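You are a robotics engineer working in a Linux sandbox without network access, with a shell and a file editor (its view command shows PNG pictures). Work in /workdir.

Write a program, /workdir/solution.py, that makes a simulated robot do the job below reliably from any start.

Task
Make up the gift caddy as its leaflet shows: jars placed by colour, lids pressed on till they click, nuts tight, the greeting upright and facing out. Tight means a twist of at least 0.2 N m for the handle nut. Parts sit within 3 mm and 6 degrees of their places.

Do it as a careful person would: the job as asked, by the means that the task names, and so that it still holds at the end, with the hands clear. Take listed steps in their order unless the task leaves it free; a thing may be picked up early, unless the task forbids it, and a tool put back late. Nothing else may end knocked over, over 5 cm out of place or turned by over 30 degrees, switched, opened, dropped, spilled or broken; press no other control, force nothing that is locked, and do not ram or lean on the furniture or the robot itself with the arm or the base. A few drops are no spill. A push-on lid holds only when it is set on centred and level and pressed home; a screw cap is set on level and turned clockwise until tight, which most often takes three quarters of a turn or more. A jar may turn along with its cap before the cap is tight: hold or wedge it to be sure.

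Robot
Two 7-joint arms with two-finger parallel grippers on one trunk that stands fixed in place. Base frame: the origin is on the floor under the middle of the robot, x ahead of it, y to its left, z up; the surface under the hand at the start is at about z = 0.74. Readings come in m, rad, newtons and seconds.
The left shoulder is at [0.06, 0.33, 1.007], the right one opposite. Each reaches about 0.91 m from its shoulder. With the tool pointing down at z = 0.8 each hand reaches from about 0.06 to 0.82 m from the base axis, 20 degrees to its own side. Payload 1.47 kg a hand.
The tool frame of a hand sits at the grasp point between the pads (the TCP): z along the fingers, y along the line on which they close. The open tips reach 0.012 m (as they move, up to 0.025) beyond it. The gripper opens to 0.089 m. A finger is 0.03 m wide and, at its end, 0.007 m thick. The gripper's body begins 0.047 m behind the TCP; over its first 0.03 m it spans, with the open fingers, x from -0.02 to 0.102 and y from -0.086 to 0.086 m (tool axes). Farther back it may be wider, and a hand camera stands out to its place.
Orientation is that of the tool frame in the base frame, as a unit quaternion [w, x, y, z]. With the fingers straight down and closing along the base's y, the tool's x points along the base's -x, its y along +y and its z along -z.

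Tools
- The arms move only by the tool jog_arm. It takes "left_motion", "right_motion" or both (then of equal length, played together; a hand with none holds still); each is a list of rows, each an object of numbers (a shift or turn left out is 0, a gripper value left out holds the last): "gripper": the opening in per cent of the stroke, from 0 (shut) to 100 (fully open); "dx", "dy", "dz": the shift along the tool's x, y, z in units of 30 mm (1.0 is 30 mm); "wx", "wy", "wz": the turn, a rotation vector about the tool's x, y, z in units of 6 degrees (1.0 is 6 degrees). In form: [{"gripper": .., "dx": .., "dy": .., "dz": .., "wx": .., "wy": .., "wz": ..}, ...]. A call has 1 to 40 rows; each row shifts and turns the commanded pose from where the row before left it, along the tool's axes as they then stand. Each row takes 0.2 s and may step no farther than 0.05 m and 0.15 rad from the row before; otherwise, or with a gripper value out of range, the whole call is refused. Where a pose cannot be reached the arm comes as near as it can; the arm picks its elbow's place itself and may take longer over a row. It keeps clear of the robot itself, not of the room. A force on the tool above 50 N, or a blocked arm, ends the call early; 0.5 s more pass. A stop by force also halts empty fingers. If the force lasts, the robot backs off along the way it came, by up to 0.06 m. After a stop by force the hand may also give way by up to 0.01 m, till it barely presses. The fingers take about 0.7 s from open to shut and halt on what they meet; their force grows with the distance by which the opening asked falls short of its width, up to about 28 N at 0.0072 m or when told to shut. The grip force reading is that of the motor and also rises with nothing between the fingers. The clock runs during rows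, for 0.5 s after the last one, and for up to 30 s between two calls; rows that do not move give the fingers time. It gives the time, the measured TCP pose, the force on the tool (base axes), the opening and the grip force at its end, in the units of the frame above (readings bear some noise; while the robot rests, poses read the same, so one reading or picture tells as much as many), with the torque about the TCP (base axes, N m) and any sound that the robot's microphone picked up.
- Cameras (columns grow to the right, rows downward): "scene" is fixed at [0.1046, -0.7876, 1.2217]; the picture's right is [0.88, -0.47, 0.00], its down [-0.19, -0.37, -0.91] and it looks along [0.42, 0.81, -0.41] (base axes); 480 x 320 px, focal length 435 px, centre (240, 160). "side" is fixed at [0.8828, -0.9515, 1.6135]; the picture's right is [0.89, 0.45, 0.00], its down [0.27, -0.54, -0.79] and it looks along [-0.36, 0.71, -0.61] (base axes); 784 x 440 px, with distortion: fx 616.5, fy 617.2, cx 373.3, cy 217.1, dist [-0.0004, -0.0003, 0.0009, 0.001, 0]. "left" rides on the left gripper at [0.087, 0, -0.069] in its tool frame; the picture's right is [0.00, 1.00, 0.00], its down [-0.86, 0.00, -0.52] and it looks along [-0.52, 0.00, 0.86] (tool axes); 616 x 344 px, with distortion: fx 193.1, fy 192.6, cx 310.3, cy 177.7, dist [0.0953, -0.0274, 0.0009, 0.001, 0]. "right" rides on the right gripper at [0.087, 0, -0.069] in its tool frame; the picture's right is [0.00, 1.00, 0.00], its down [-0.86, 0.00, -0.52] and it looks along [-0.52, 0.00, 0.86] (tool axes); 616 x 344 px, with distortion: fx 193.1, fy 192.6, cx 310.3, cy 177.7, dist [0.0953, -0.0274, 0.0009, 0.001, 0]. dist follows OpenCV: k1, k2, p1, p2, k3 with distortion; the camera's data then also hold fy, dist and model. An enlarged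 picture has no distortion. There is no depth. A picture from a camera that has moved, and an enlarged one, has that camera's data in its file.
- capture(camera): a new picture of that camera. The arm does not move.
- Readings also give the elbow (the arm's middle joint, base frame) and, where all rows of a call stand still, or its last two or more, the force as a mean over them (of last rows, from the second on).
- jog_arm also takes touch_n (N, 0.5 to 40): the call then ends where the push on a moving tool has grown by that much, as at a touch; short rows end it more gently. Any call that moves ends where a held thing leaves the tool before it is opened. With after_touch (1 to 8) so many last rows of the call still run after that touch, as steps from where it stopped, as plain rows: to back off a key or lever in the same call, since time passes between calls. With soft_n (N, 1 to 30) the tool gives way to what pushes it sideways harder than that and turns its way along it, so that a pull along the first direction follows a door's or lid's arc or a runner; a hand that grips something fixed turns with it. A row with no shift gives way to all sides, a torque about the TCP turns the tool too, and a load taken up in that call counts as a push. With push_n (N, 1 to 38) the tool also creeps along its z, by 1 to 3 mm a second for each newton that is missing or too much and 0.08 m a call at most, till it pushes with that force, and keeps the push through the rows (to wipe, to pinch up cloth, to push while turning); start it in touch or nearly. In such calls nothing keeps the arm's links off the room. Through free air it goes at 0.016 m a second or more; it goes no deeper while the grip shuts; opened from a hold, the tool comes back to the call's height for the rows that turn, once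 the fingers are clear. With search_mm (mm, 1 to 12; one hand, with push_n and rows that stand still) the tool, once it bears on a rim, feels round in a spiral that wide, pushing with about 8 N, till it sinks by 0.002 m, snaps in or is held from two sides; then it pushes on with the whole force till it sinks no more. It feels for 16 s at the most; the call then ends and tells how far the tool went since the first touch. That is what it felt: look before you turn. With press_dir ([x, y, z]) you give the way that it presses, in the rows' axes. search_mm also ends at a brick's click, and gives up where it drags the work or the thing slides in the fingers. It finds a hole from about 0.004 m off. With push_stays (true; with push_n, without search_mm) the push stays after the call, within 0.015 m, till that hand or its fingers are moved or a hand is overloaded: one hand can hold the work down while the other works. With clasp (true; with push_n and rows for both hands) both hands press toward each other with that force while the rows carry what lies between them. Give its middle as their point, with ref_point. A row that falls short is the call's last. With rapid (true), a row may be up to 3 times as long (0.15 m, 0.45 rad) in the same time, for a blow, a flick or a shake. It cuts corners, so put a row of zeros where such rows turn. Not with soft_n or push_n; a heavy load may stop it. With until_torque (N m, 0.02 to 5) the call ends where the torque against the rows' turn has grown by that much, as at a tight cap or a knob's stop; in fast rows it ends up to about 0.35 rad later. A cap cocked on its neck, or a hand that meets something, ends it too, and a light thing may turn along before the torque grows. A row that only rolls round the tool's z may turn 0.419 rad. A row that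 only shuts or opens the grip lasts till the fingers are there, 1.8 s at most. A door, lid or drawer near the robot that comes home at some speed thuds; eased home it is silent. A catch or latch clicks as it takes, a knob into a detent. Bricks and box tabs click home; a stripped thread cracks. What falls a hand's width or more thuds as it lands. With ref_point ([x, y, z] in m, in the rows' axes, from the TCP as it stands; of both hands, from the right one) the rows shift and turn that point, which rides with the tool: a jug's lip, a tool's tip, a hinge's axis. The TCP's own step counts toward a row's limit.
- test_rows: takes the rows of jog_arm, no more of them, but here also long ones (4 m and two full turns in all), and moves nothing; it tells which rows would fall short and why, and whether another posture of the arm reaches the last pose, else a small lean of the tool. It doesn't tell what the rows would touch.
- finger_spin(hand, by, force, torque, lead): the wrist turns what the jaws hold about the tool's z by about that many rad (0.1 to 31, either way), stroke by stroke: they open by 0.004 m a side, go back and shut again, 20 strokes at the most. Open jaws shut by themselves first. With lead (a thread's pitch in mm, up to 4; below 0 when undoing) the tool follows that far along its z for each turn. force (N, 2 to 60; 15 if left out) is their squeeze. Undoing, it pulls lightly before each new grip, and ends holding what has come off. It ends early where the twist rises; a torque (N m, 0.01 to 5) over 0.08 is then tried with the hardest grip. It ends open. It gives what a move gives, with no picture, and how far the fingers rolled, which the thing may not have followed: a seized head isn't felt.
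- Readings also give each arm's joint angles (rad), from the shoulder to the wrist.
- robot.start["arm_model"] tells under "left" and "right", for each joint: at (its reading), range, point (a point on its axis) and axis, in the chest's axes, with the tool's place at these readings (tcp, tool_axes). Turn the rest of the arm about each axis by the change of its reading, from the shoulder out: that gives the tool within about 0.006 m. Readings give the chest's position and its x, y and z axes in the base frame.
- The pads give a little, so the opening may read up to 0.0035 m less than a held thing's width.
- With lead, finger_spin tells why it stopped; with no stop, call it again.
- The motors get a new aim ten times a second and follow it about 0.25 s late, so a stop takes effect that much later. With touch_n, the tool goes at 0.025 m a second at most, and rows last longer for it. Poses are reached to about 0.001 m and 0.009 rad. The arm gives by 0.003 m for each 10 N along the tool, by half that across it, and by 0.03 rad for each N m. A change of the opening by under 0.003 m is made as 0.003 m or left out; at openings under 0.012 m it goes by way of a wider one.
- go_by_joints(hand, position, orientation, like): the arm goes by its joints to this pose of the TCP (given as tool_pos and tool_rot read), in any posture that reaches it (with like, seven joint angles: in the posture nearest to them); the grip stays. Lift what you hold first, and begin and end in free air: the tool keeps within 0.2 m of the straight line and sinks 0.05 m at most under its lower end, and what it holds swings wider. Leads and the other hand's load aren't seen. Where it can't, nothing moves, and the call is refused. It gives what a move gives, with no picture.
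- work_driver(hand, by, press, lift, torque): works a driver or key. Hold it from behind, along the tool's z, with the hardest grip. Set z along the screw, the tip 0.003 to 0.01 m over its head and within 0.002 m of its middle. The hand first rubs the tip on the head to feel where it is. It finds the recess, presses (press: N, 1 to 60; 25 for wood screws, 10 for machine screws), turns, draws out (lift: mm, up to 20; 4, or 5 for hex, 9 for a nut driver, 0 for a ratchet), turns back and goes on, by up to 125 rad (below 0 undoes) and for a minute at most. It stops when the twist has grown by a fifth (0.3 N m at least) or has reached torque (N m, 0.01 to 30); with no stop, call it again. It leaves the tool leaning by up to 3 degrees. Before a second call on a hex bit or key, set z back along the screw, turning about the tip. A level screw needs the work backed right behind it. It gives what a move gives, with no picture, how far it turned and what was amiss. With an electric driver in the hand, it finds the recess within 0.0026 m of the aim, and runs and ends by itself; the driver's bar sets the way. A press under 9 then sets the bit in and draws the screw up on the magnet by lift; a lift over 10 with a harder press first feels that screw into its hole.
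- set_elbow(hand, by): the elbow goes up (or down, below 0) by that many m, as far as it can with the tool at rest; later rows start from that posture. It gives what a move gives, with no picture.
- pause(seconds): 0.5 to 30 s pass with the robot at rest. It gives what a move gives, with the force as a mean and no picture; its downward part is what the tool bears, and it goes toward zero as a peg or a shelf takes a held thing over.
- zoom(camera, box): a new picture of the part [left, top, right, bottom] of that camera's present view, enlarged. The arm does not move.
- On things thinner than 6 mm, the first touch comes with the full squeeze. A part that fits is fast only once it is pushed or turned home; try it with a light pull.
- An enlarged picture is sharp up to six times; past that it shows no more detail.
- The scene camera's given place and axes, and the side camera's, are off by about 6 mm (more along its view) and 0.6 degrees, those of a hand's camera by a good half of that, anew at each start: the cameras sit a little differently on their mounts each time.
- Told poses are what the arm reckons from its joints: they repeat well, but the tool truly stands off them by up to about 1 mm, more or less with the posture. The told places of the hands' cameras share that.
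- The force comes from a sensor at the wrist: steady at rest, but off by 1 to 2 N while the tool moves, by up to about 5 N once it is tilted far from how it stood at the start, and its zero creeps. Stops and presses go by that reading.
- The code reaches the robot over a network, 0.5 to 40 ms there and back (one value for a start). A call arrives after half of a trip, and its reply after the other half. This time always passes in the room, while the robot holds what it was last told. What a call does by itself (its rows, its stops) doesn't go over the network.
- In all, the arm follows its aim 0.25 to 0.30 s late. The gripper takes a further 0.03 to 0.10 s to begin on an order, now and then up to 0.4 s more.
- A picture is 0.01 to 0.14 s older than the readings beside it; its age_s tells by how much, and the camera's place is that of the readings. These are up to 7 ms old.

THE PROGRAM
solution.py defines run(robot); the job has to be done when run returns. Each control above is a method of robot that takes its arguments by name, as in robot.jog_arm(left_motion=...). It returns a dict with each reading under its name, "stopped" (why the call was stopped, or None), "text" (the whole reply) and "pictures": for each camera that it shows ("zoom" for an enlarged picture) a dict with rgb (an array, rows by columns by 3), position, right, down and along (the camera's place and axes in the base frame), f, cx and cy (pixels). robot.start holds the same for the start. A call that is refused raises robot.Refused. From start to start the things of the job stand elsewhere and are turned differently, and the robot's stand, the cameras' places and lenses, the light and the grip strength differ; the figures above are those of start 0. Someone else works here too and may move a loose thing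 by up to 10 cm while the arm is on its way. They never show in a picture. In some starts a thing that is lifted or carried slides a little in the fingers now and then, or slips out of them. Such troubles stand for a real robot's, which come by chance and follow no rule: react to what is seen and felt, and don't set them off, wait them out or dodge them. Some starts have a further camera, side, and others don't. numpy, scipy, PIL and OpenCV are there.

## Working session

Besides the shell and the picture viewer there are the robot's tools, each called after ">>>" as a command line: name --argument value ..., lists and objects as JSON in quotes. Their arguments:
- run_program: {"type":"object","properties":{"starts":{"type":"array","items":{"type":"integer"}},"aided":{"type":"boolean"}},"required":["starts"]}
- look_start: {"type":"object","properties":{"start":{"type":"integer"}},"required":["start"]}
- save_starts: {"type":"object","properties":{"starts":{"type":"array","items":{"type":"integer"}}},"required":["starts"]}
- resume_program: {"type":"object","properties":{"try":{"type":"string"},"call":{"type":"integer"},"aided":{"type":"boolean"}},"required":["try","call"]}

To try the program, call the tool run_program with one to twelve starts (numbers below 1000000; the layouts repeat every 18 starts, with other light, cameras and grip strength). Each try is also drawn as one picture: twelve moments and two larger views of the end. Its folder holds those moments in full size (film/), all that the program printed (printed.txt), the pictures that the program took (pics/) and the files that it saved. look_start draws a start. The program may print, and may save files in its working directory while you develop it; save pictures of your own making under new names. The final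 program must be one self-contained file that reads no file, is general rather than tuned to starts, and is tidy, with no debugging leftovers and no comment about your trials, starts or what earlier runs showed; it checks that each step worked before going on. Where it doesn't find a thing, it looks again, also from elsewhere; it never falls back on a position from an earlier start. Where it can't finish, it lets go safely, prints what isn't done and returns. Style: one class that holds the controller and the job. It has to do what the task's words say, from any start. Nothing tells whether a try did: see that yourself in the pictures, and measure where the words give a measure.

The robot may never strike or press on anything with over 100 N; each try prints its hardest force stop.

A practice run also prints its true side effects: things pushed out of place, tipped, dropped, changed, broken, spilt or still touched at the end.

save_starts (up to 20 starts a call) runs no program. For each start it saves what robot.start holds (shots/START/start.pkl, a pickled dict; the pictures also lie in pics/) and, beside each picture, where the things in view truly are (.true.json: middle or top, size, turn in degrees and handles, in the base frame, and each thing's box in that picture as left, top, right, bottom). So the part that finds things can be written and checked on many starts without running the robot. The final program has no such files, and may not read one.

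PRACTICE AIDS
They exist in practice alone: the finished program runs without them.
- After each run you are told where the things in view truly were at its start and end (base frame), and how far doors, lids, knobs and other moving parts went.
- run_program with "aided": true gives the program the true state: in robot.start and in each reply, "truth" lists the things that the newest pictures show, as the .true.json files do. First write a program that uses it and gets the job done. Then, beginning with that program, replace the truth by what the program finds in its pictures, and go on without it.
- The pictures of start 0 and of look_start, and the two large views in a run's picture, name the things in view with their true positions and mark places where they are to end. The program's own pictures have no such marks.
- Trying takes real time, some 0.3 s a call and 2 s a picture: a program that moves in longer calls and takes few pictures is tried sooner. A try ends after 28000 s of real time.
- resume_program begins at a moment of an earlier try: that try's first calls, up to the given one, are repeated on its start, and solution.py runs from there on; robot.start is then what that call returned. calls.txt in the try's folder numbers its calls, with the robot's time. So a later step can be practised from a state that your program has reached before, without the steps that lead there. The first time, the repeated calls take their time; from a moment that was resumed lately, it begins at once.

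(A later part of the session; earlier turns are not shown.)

View /workdir/dev/a.png

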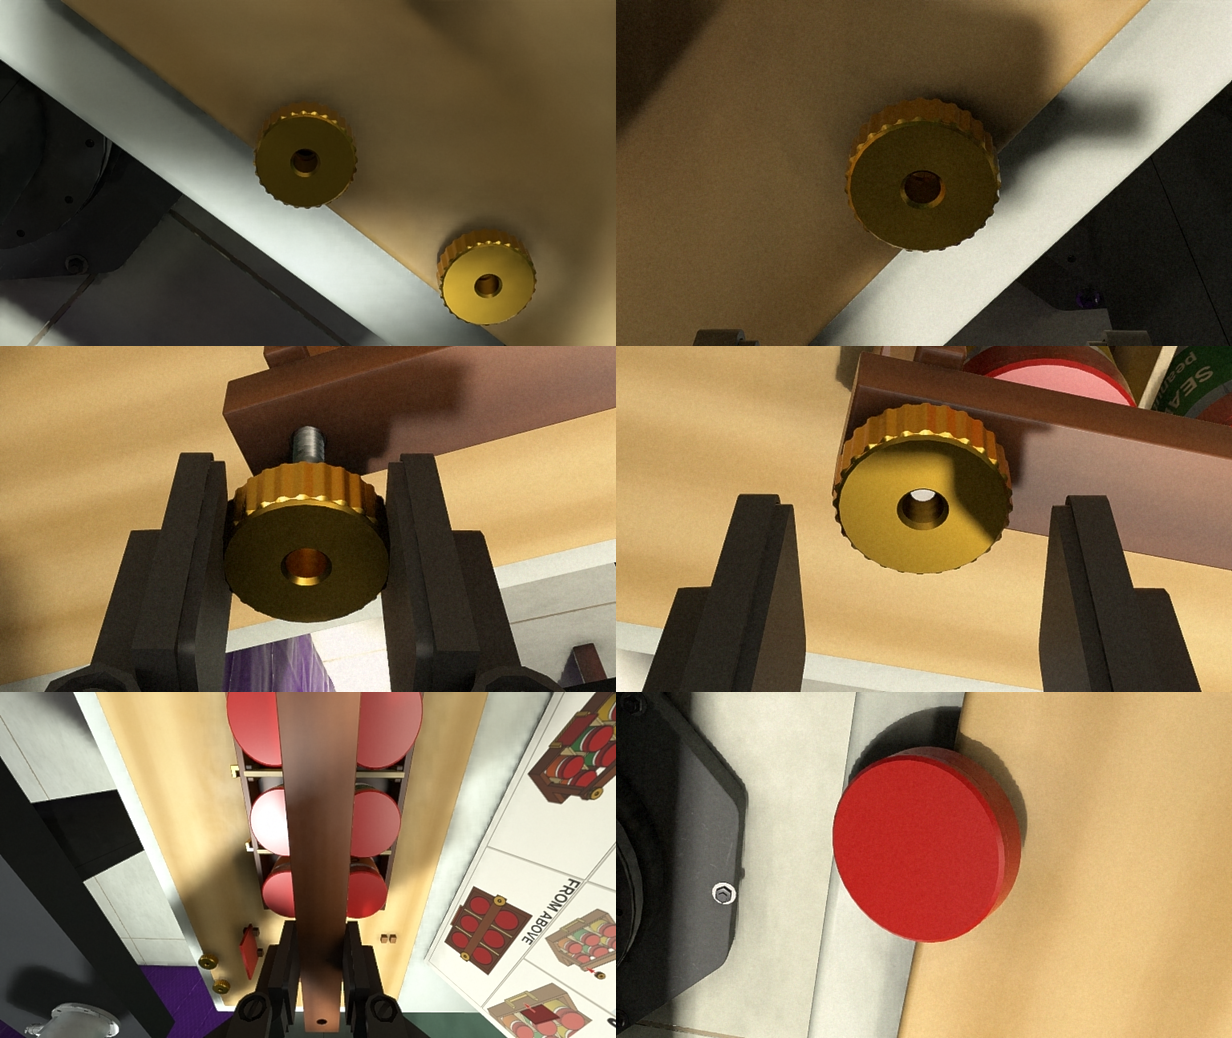

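```bash
cd /workdir && ls && wc -l src/*.py && cat dev/build.sh
```

```text
dev
pics
runs
shots
solution.py
src
start0
  182 src/p1_geom.py
  287 src/p2_parts.py
  150 src/p3_fit.py
  220 src/p4_find.py
  173 src/p5_control.py
  209 src/p6_look.py
  111 src/p7_plan.py
  176 src/p8_steps.py
    4 src/p9_run.py
 1512 total
#!/bin/bash
# build.sh [devfile...] : solution.py = src/p*.py (+ dev tails); without tails the "# DEV" lines are stripped
cd /workdir
if [ $# = 0 ]; then cat src/p*.py | grep -v '# DEV' > solution.py; else cat src/p*.py > solution.py; fi
for f in "$@"; do cat dev/$f >> solution.py; done; python3 -m py_compile solution.py && rm -rf __pycache__
```

```bash
cd /workdir && cat src/p1_geom.py src/p2_parts.py
```

```text
"""Make up the gift caddy as its leaflet shows: dividers, jars, lids, bar, nuts and plaque.

Lengths are in metres, except in the tables of shapes, which are in millimetres.
A pose is a 4 x 4 matrix; a shape is a list of boxes and cylinders in the frame of its part.
"""
from collections import Counter
from functools import lru_cache
from itertools import product
from types import SimpleNamespace as Record

import cv2
import numpy as np
from scipy.spatial.transform import Rotation

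MM = 0.001
UP = np.array([0.0, 0.0, 1.0])


# ---------------------------------------------------------------- poses

def turn(vector):
    return cv2.Rodrigues(np.asarray(vector, float))[0]


def turn_vector(matrix):
    return Rotation.from_matrix(matrix[:3, :3]).as_rotvec()


def pose(position=(0, 0, 0), rotation=None):
    result = np.eye(4)
    result[:3, 3] = position
    if rotation is not None:
        result[:3, :3] = rotation[:3, :3]
    return result


def spin(axis, degrees):
    """The pose that only turns about the x (0), y (1) or z (2) axis."""
    return pose(rotation=turn(np.eye(3)[axis] * np.radians(degrees)))


def inverse(frame):
    return pose(-frame[:3, :3].T @ frame[:3, 3], frame[:3, :3].T)


def carry(frame, points):
    return np.asarray(points) @ frame[:3, :3].T + frame[:3, 3]


def nudge(six):
    return pose(six[:3], turn(six[3:]))


def lifted(frame, height):
    return pose(UP * height) @ frame


def unit(vector):
    return vector / np.maximum(np.linalg.norm(vector, axis=-1, keepdims=True), 1e-12)


def heading(frame):
    return np.degrees(np.arctan2(frame[1, 0], frame[0, 0]))


def lean(frame):
    return np.degrees(np.arccos(np.clip(frame[2, 2], -1, 1)))


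def blend(a, b, share):
    return pose(a[:3, 3] + share * (b[:3, 3] - a[:3, 3]),
                a[:3, :3] @ turn(share * turn_vector(inverse(a) @ b)))


def stride(a, b, step):
    """How many rows it takes from one pose to the other, at `step` metres or 0.12 rad a row."""
    change = inverse(a) @ b
    return max(np.linalg.norm(change[:3, 3]) / step, np.linalg.norm(turn_vector(change)) / 0.12)


def straight(a, b, step):
    count = max(1, int(np.ceil(stride(a, b, step))))
    return [blend(a, b, (i + 1) / count) for i in range(count)]


# ---------------------------------------------------------------- shapes

def box(x, y, z):
    """A box between the given limits (mm) along each axis."""
    limits = np.array([x, y, z], float) * MM
    return Record(round=False, centre=limits.mean(1), half=np.abs(limits[:, 1] - limits[:, 0]) / 2)


def cylinder(radius, z, x=0.0, y=0.0):
    """An upright cylinder (mm)."""
    solid = box((x - radius, x + radius), (y - radius, y + radius), z)
    solid.round = True
    return solid


def rim(solid, margin):
    """Points whose convex hull is the solid with a margin round it."""
    signs = np.array(list(product((-1, 1), repeat=3)), float)
    if solid.round:
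        signs = np.array([(np.cos(a), np.sin(a), z) for a in np.radians(range(0, 360, 20)) for z in (-1, 1)])
    return solid.centre + signs * (solid.half + margin)


def distance_to(shape, points):
    """Signed distance from each point to the shape."""
    result = np.full(points.shape[:-1], np.inf)
    for solid in shape:
        off = points - solid.centre
        out = np.abs(off) - solid.half
        if solid.round:
            out = np.stack([np.hypot(off[..., 0], off[..., 1]) - solid.half[0], out[..., 2]], -1)
        result = np.minimum(result, np.linalg.norm(np.maximum(out, 0), axis=-1) + np.minimum(out.max(-1), 0))
    return result


def hides(shape, points, eye):
    """Which points the shape hides from the eye (both in the shape's frame)."""
    ray = eye - points
    ray[np.abs(ray) < 1e-9] = 1e-9
    hidden = np.zeros(len(points), bool)
    for solid in shape:
        off, half = points - solid.centre, solid.half - 0.1 * MM
        a, b = (-half - off) / ray, (half - off) / ray
        near, far = np.minimum(a, b).max(1), np.maximum(a, b).min(1)
        if solid.round:
            square = (ray[:, :2] ** 2).sum(1)
            middle = -(off[:, :2] * ray[:, :2]).sum(1) / square
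            spread = middle ** 2 - ((off[:, :2] ** 2).sum(1) - half[0] ** 2) / square
            root = np.sqrt(np.maximum(spread, 0))
            near, far = np.maximum(near, middle - root), np.minimum(far, middle + root)
        hidden |= (near < far) & (far > 0) & (near < 1)
    return hidden


def sharp_edges(shape, step):
    """Points along the shape's outer edges, and the edges' directions."""
    points, tangents, first, second = [], [], [], []
    for solid in shape:
        if solid.round:
            angle = np.linspace(0, 2 * np.pi, max(16, int(2 * np.pi * solid.half[0] / step)), endpoint=False)
            outward = np.stack([np.cos(angle), np.sin(angle), 0 * angle], 1)
            for side in (-1, 1):
                points.append(solid.centre + outward * solid.half[0] + side * solid.half[2] * UP)
                tangents.append(np.cross(UP, outward))
                first.append(outward)
                second.append(np.tile(side * UP, (len(angle), 1)))
            continue
        for axis, s, t in product(range(3), (-1, 1), (-1, 1)):
            along, a, b = np.roll(np.eye(3), -axis, 0)
            count = max(3 if step < 2 * MM else 1, int(2 * solid.half[axis] / step))
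            share = (np.arange(count)[:, None] + 0.5) / count * 2 - 1
            points.append(solid.centre + (share * along + s * a + t * b) * solid.half)
            for table, row in ((tangents, along), (first, s * a), (second, t * b)):
                table.append(np.tile(row, (count, 1)))
    points, tangents, first, second = map(np.vstack, (points, tangents, first, second))
    free = np.ones(len(points), bool)
    for s, t in ((1, 1), (1, -1), (-1, 1)):
        free &= distance_to(shape, points + 0.2 * MM * (s * first + t * second)) > 0
    return points[free], tangents[free]


def outline(shape, eye, step):
    """Points along the sides of the shape's cylinders as the eye sees them."""
    points = [np.zeros((0, 3))]
    for solid in shape:
        off = eye - solid.centre
        reach = np.hypot(off[0], off[1])
        if solid.round and reach > 1.2 * solid.half[0]:
            count = max(1, int(2 * solid.half[2] / step))
            heights = ((np.arange(count)[:, None] + 0.5) / count * 2 - 1) * solid.half[2]
            for side in (-1, 1):
                angle = np.arctan2(off[1], off[0]) + side * np.arccos(solid.half[0] / reach)
                points.append(solid.centre + solid.half[0] * np.array([np.cos(angle), np.sin(angle), 0]) + heights * UP)
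    points = np.vstack(points)
    return points, np.tile(UP, (len(points), 1))


def faces(solid, counts, top=True):
    """Points spread over a solid's sides and top, each in a row with the face's normal there."""
    rows = [(np.arange(count) + 0.5) / count * 2 - 1 for count in counts]
    if solid.round:
        ring = [np.array([np.cos(a), np.sin(a), 0]) for a in np.pi * rows[0]]
        found = [(out + z * UP, out) for out in ring for z in rows[2]]
        found += [(r * out + UP, UP) for out in ring for r in (0.45, 0.8) if top]
    else:
        found = [(np.insert(place, axis, side), side * np.eye(3)[axis]) for axis in range(3) for side in (-1, 1)
                 for place in product(*(row for i, row in enumerate(rows) if i != axis))]
    return np.array([(*(solid.centre + place * solid.half), *normal) for place, normal in found], np.float32)


def fringe(solid, counts, margin):
    """Points that show beside a solid, `margin` mm off its sides, each with the way from which it is seen so."""
    sides = [row for row in faces(solid, (*counts[:2], 1)) if not row[5]]
    return np.array([(*(row[:3] + row[3:] * margin * MM + side * solid.half[2] * UP), *unit(0.4 * UP - side * row[3:]))
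                     for row in sides for side in (-1, 1)], np.float32)


def model(shape, drawn=None, step=3.0, **more):
    """What is known of a kind of thing: its bulk, and the shape whose edges show in pictures."""
    drawn = shape if drawn is None else drawn
    low = np.min([solid.centre - solid.half for solid in shape], 0)
    high = np.max([solid.centre + solid.half for solid in shape], 0)
    return Record(shape=shape, drawn=drawn, step=step * MM, edges=sharp_edges(drawn, step * MM),
                  hull=sharp_edges(shape, max(step, 5.0) * MM)[0], middle=(low + high) / 2, half=(high - low) / 2,
                  corners=np.array(list(product(*zip(low, high)))), **more)


def gap(mover, frame, obstacles, enough=0.03):
    """The least distance from a model at this pose to the obstacles (model, pose), up to `enough`."""
    least = enough
    for other, place in obstacles:
        there = inverse(place) @ frame
        if (np.abs(carry(there, mover.middle) - other.middle) - other.half - np.abs(there[:3, :3]) @ mover.half).max() > least:
            continue
        for points, solid, change in ((mover.hull, other, there), (other.hull, mover, inverse(there))):
            points = carry(change, points)
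            points = points[(np.abs(points - solid.middle) < solid.half + max(least, 0)).all(1)]
            if len(points):
                least = min(least, distance_to(solid.shape, points).min())
    return least


# The caddy's frame: origin under the middle of the tray, x from the plaque's side to the back, z up.
FLOOR, POST_TOP, STUD_TOP, STUD_Y, RIB_Y = 8.0, 124.5, 146.0, 108.0, 34.0


def caddy_shape():
    shape = [box((-73, 73), (-112, 112), (0, FLOOR)), box((-81, -73), (-40, 40), (6.7, 9.7))]
    for s in (-1, 1):
        shape += [box((s * 67.1, s * 72.9), (-112, 112), (0, 36)), box((-67.1, 67.1), (s * 100.1, s * 112), (0, 36)),
                  box((-15.8, 15.8), (s * 103.8, s * 111.9), (36, POST_TOP)),
                  cylinder(2.7, (POST_TOP, STUD_TOP), y=s * STUD_Y),
                  box((-81, -78.1), (s * 30.3, s * 40), (9.7, 36.4)), box((-78.1, -72.9), (s * 35.6, s * 40), (9.7, 36.4))]
        for t in (-1, 1):
            shape.append(box((t * 2.75, t * 6.15), (s * 95.3, s * 100.1), (FLOOR, 32.4)))
            shape += [box((s * 62.3, s * 67.1), (y + t * 2.75, y + t * 6.15), (FLOOR, 32.4)) for y in (-RIB_Y, RIB_Y)]
    return shape


def plate_shape(length, height, notches=(), notch_z=(0, 0)):
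    """An upright plate, 4 mm thick along x."""
    rest = (0, notch_z[0]) if notch_z[0] else (notch_z[1], height)
    limits = [-length / 2, *(y + side for y in notches for side in (-2.5, 2.5)), length / 2]
    return [box((-2, 2), limits[i:i + 2], rest if i % 2 else (0, height)) for i in range(len(limits) - 1)]


def rack_shape(spacing):
    return [box((s * 2.6, s * 10.6), (t * spacing - 6, t * spacing + 6), (0, 8)) for s in (-1, 1) for t in (-1, 1)]


def tip_reach(width):
    """How far the finger tips reach beyond the TCP at this opening; they swing on links of 55 mm."""
    return np.sqrt(0.055 ** 2 - (width / 2 - 0.0089) ** 2) - 0.030


@lru_cache(maxsize=None)
def hand_model(width_mm):
    tip, pad = tip_reach(width_mm * MM) / MM, width_mm / 2
    shape = [box((-24, 32), (-53, 53), (-80, -46)), box((-38, 38), (-53, 53), (-150, -80)),
             cylinder(48, (-290, -150)), box((-59, -30), (-17, 17), (-121, -77)),
             box((74, 109), (-13, 13), (-100, -66)), box((37, 85), (-7, 7), (-126, -86))]
    for s in (-1, 1):
        shape += [box((-16, 16), (s * pad, s * (pad + 6.5)), (tip - 42, tip)),
                  box((-10, 10), (s * (pad + 6.5), s * (pad + 12.5)), (tip - 42, tip - 7)),
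                  box((-16, 16), (s * pad, s * (pad + 17)), (-60, tip - 39)),
                  box((-9, 9), (s * (pad + 17), s * (pad + 32)), (-85, tip - 45)),
                  box((-9, 9), (s * (pad + 32), s * (54 + 0.38 * width_mm)), (-90, tip - 53))]
    return model(shape, step=6)


def hand_at(width):
    return hand_model(round(width / MM))


BOARD_TOP, TABLE_TOP = 0.752, 0.740
LABEL_Z = (17.0, 43.0)


def plain(solid, counts, margin, step, colour, around=None, shape=None, holes=()):
    """The model of a thing that has one colour all over. A hole is drawn as a flat disc."""
    shape = shape or [solid]
    return model(shape, shape + list(holes), step, painted=[(colour, faces(solid, counts))],
                 beside=[(around or colour, fringe(solid, counts, margin))])


def leaflet_model():
    """The leaflet's sheet, known by the two dark pictures in its lowest row."""
    def spread(ys, zs):
        return np.array([(0, y * MM, z * MM, -1, 0, 0) for y in ys for z in zs], np.float32)

    return model([box((0, 4), (-210, 210), (0, 330))], step=10,
                 painted=[("warm", spread((-140, -120, -100, -80, -60, 75, 95, 115), (30, 45, 60, 72)))],
                 beside=[("warm", np.vstack([spread((-190, -170, -30, 0, 30, 165, 190), (20, 45, 70)),
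                                             spread(range(-180, 181, 40), (3, 96))]))])


def jar_model(colour):
    label = cylinder(26.1, LABEL_Z)
    rolls = faces(cylinder(21, (0, 57)), (9, 1, 0))
    neck = cylinder(23.5, (49.5, 59.5))
    return model([cylinder(26, (0, 49.5)), neck], [label, neck, cylinder(21.8, (59, 59.75))], 1.5, beside=[],
                 painted=[(colour, faces(label, (18, 1, 4), top=False)), (colour + " rolls", rolls)])


JARS = ("yellow jar", "green jar", "orange jar")
PLATES = ("short divider", "long divider", "plaque")
MODELS = {
    "board": plain(box((-170, 170), (-378, 378), (-12, 0)), (9, 20, 1), 10, 8, "warm", "tan"),
    "caddy": plain(box((-73, 73), (-112, 112), (0, 36)), (7, 10, 1), 9, 2.5, "brown", shape=caddy_shape()),
    "leaflet": leaflet_model(),
    "holder": plain(box((-81, -73), (-40, 40), (7, 10)), (2, 12, 1), 10, 3, "brass"),
    "short divider": model(plate_shape(132.6, 36, [0], (18, 36)), step=1.5),
    "long divider": model(plate_shape(198, 36, [-RIB_Y, RIB_Y], (0, 18.5)), step=1.5),
    "plaque": model(plate_shape(70, 44), step=1.5),
    **{kind: jar_model(kind.split()[0]) for kind in JARS},
    "lid": plain(cylinder(27, (0, 14)), (12, 1, 1), 5, 1.5, "red"),
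    "bar": plain(box((-12, 12), (-121, 121), (0, 12)), (2, 14, 1), 6, 1.5, "brown",
                 holes=[cylinder(3.5, (11, 12.25), y=y) for y in (-STUD_Y, STUD_Y)]),
    "nut": plain(cylinder(14, (0, 14)), (10, 1, 2), 4, 1.0, "brass"),
}

# The table's front and right edges are given in the board's frame, and so are the racks with the plates that they hold.
TABLE = model([box((-192, 400), (-404, 800), (-40, -12))], step=40)
RACKS = [(kind, pose((x * MM, y * MM, 0)), model(rack_shape(spacing))) for kind, x, y, spacing in (
    ("short divider", -4.5, -240, 46.5), ("short divider", 60.5, -240, 46.5),
    ("long divider", 125.5, -260, 70), ("plaque", -79.5, -200, 21.5))]

# The ranges of hue (degrees) and saturation that make up each colour, after the white balance.
COLOURS = {
    "warm": [(-30, 65, 0.2, 1)],
    "tan": [(25, 42, 0.22, 0.6)],
    "brown": [(-20, 23, 0.12, 0.62), (8, 25, 0.62, 1)],
    "red": [(-30, 7, 0.3, 1), (-45, -2, 0.08, 0.3)],
    "brass": [(35, 64, 0.55, 1)],
    "yellow": [(36, 50, 0.68, 1)],
    "orange": [(14, 27, 0.76, 1)],
    "green": [(75, 150, 0.28, 1)],
    "yellow rolls": [(24, 35, 0.55, 1)],
    "orange rolls": [(10, 23, 0.55, 1)],
    "green rolls": [(41, 66, 0.36, 0.75)],
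}

# The hand camera as it is told to sit in the tool's frame, and a tool that points straight down.
MOUNT = pose((0.087, 0, -0.069), np.array([[0, 1, 0], [-0.8558, 0, -0.5173], [-0.5173, 0, 0.8558]]).T)
MOUNT[:3, :3] = Rotation.from_matrix(MOUNT[:3, :3]).as_matrix()
DOWN = spin(1, 180)
STROKE = 0.0888
FULL_STRETCH = 0.645
HANDS = ("left", "right")
OTHER = {"left": "right", "right": "left"}
PARKED = {"left": pose((0.40, 0.42, 1.04)) @ spin(2, 180) @ DOWN, "right": pose((0.38, -0.40, 1.04)) @ spin(2, 180) @ DOWN}
SAFE_Z = BOARD_TOP + 0.165
NARROW, WIDE, BACK = 0.007, 0.012, 0.015  # The fingers' slack in and outside the caddy; how far they back off.
ROUND = (*JARS, "lid", "nut")


def at(x, y, z, yaw=0):
    return pose(np.array([x, y, z]) * MM) @ spin(2, yaw)


# The leaflet's steps: each part's kind, its place in the caddy's frame, and how far (mm) it slides down into it.
CELLS = [(kind, x, y) for kind, y in zip(JARS, (68, 0, -68)) for x in (-34.3, 34.3)]
STEPS = [
    [("short divider", at(0, y, FLOOR, 90), 28) for y in (RIB_Y, -RIB_Y)],
    [("long divider", at(0, 0, FLOOR), 36)],
    [(kind, at(x, y, FLOOR), 36) for kind, x, y in CELLS],
    [("lid", at(0, 0, 50), 10) for _ in CELLS],
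    [("bar", at(0, 0, POST_TOP), STUD_TOP - POST_TOP)],
    [("nut", at(0, y, STUD_TOP), 0) for y in (STUD_Y, -STUD_Y)],
    [("plaque", at(-75.55, 0, 9.7), 27)],
]


# ---------------------------------------------------------------- grasps

@lru_cache(maxsize=None)
def grasps(kind):
    """The ways to hold a thing, best first: the tool's pose in the thing's frame, and the width between the pads.

    Each comes from the height (mm) of the finger tips, their offset along the thing, and the tool's tilt
    about the line on which they close.
    """
    if kind in JARS:
        ways = [(39, 0, 0)] + [(height, 0, side * tilt) for side in (-1, 1) for height, tilt in
                               ((42, 10), (33, 20), (29, 32), (27, 45), (27, 56), (30, 75), (30, 90))]
    elif kind in ("lid", "nut"):
        ways = [(3, 0, 0), (5, 0, 0)] + [(2 + tilt / 4, 0, side * tilt) for side in (-1, 1) for tilt in (10, 20)]
    elif kind == "bar":
        ways = [(height + abs(tilt) / 4, offset, tilt) for height in (2.5, 6) for offset in (-40, 0, 40, 70)
                for tilt in (0, -10, 10, -20, 20) if height + abs(tilt) / 4 < 9]
    elif kind == "plaque":
        ways = [(36.5 + abs(tilt) / 6, offset, tilt) for offset in (-31, 31) for tilt in (0, -12, 12)]
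    else:
        offsets = (0, -20, 20, -38, 38) if kind == "short divider" else (0, -10, 10, -66, 66)
        ways = [(19, offset, tilt) for offset in offsets for tilt in (0, -13, 13, -25, 25, -36, 36)]
    half = MODELS[kind].half
    width, found = 2 * half[0], []
    for (height, offset, tilt), yaw in product(ways, (90, -90) if kind == "plaque" else (90,)):
        frame = at(0, offset, height, yaw) @ spin(1, tilt) @ DOWN @ pose((0, 0, -tip_reach(width)))
        wanted = 40 if kind == "bar" else 0
        cost = abs(tilt) / 15 + abs(offset - wanted) / 30 + abs(height - ways[0][0]) / 8
        if gap(hand_at(width + 0.012), frame, [(MODELS[kind], pose())]) > 0.004:
            found.append(Record(name=len(found), frame=frame, width=width, tilt=tilt, cost=cost))
    return sorted(found, key=lambda grasp: grasp.cost)


def symmetries(kind):
    """The turns about its z that leave a thing as it was."""
    return [spin(2, yaw) for yaw in range(0, 360, 10 if kind in ROUND else 360 if kind == "plaque" else 180)]


# ---------------------------------------------------------------- the arms' joints

def arm_chain(told, chest):
    """The arm's joint axes and tool pose with all joints at zero, in the base frame."""
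    points, axes = carry(chest, told["point"]), unit(np.array(told["axis"]) @ chest[:3, :3].T)
    tool = chest @ pose(told["tcp"], Rotation.from_matrix(np.array(told["tool_axes"]).T).as_matrix())
    for i, angle in enumerate(told["at"]):
        back = pose(points[i]) @ pose(rotation=turn(-angle * axes[i])) @ pose(-points[i])
        points[i + 1:], axes[i + 1:], tool = carry(back, points[i + 1:]), axes[i + 1:] @ back[:3, :3].T, back @ tool
    return Record(points=points, axes=axes, tool=tool, limits=np.array(told["range"]))


def forward(chain, angles):
    """The tool's pose, and each joint's point and axis, at these joint angles."""
    rotation, shift, points, axes = np.eye(3), np.zeros(3), [], []
    for point, axis, angle in zip(chain.points, chain.axes, angles):
        points.append(rotation @ point + shift)
        axes.append(rotation @ axis)
        rotation = rotation @ turn(axis * angle)
        shift = points[-1] - rotation @ point
    return pose(shift, rotation) @ chain.tool, np.array(points), np.array(axes)


def stretch(chain, goal):
    """How far the wrist's last bend lies from the shoulder with the tool at this pose."""
    wrist = carry(goal, (0, 0, -0.247)) - chain.points[0]
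    return np.linalg.norm(wrist - 0.076 * unit(wrist - (wrist @ goal[:3, 2]) * goal[:3, 2]))


def joints_for(chain, goal):
    """Joint angles that reach the pose with the elbow up and some travel to spare, or None."""
    if not 0.15 < stretch(chain, goal) < FULL_STRETCH:
        return None
    wrist = carry(goal, (0, 0, -0.247)) - chain.points[0]
    sense = chain.axes[0][2]
    angles = np.array([sense * np.arctan2(wrist[1], wrist[0]), 0.2, 0, 1.6, 0, 1.3, 0])
    left_over = inverse(forward(chain, angles)[0]) @ goal
    angles[6] = sense * np.radians(heading(left_over))
    for _ in range(25):
        tool, points, axes = forward(chain, angles)
        miss = np.r_[goal[:3, 3] - tool[:3, 3], 0.3 * cv2.Rodrigues(goal[:3, :3] @ tool[:3, :3].T)[0].ravel()]
        if np.linalg.norm(miss) < 2e-4:
            angles[6] = (angles[6] + np.pi) % (2 * np.pi) - np.pi
            spare = np.minimum(angles - chain.limits[:, 0], chain.limits[:, 1] - angles)
            sound = spare.min() > 0.25 and angles[3] > 0.68 and angles[5] > 0.25 and abs(angles[0]) < 1.5
            return angles if sound else None
        slopes = np.vstack([np.cross(axes, tool[:3, 3] - points).T, 0.3 * axes.T])
        slopes[:, 2] = 0
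        change = slopes.T @ np.linalg.solve(slopes @ slopes.T + 1e-4 * np.eye(6), miss)
        angles = angles + change * min(1, 0.5 / np.abs(change).max())
    return None
```

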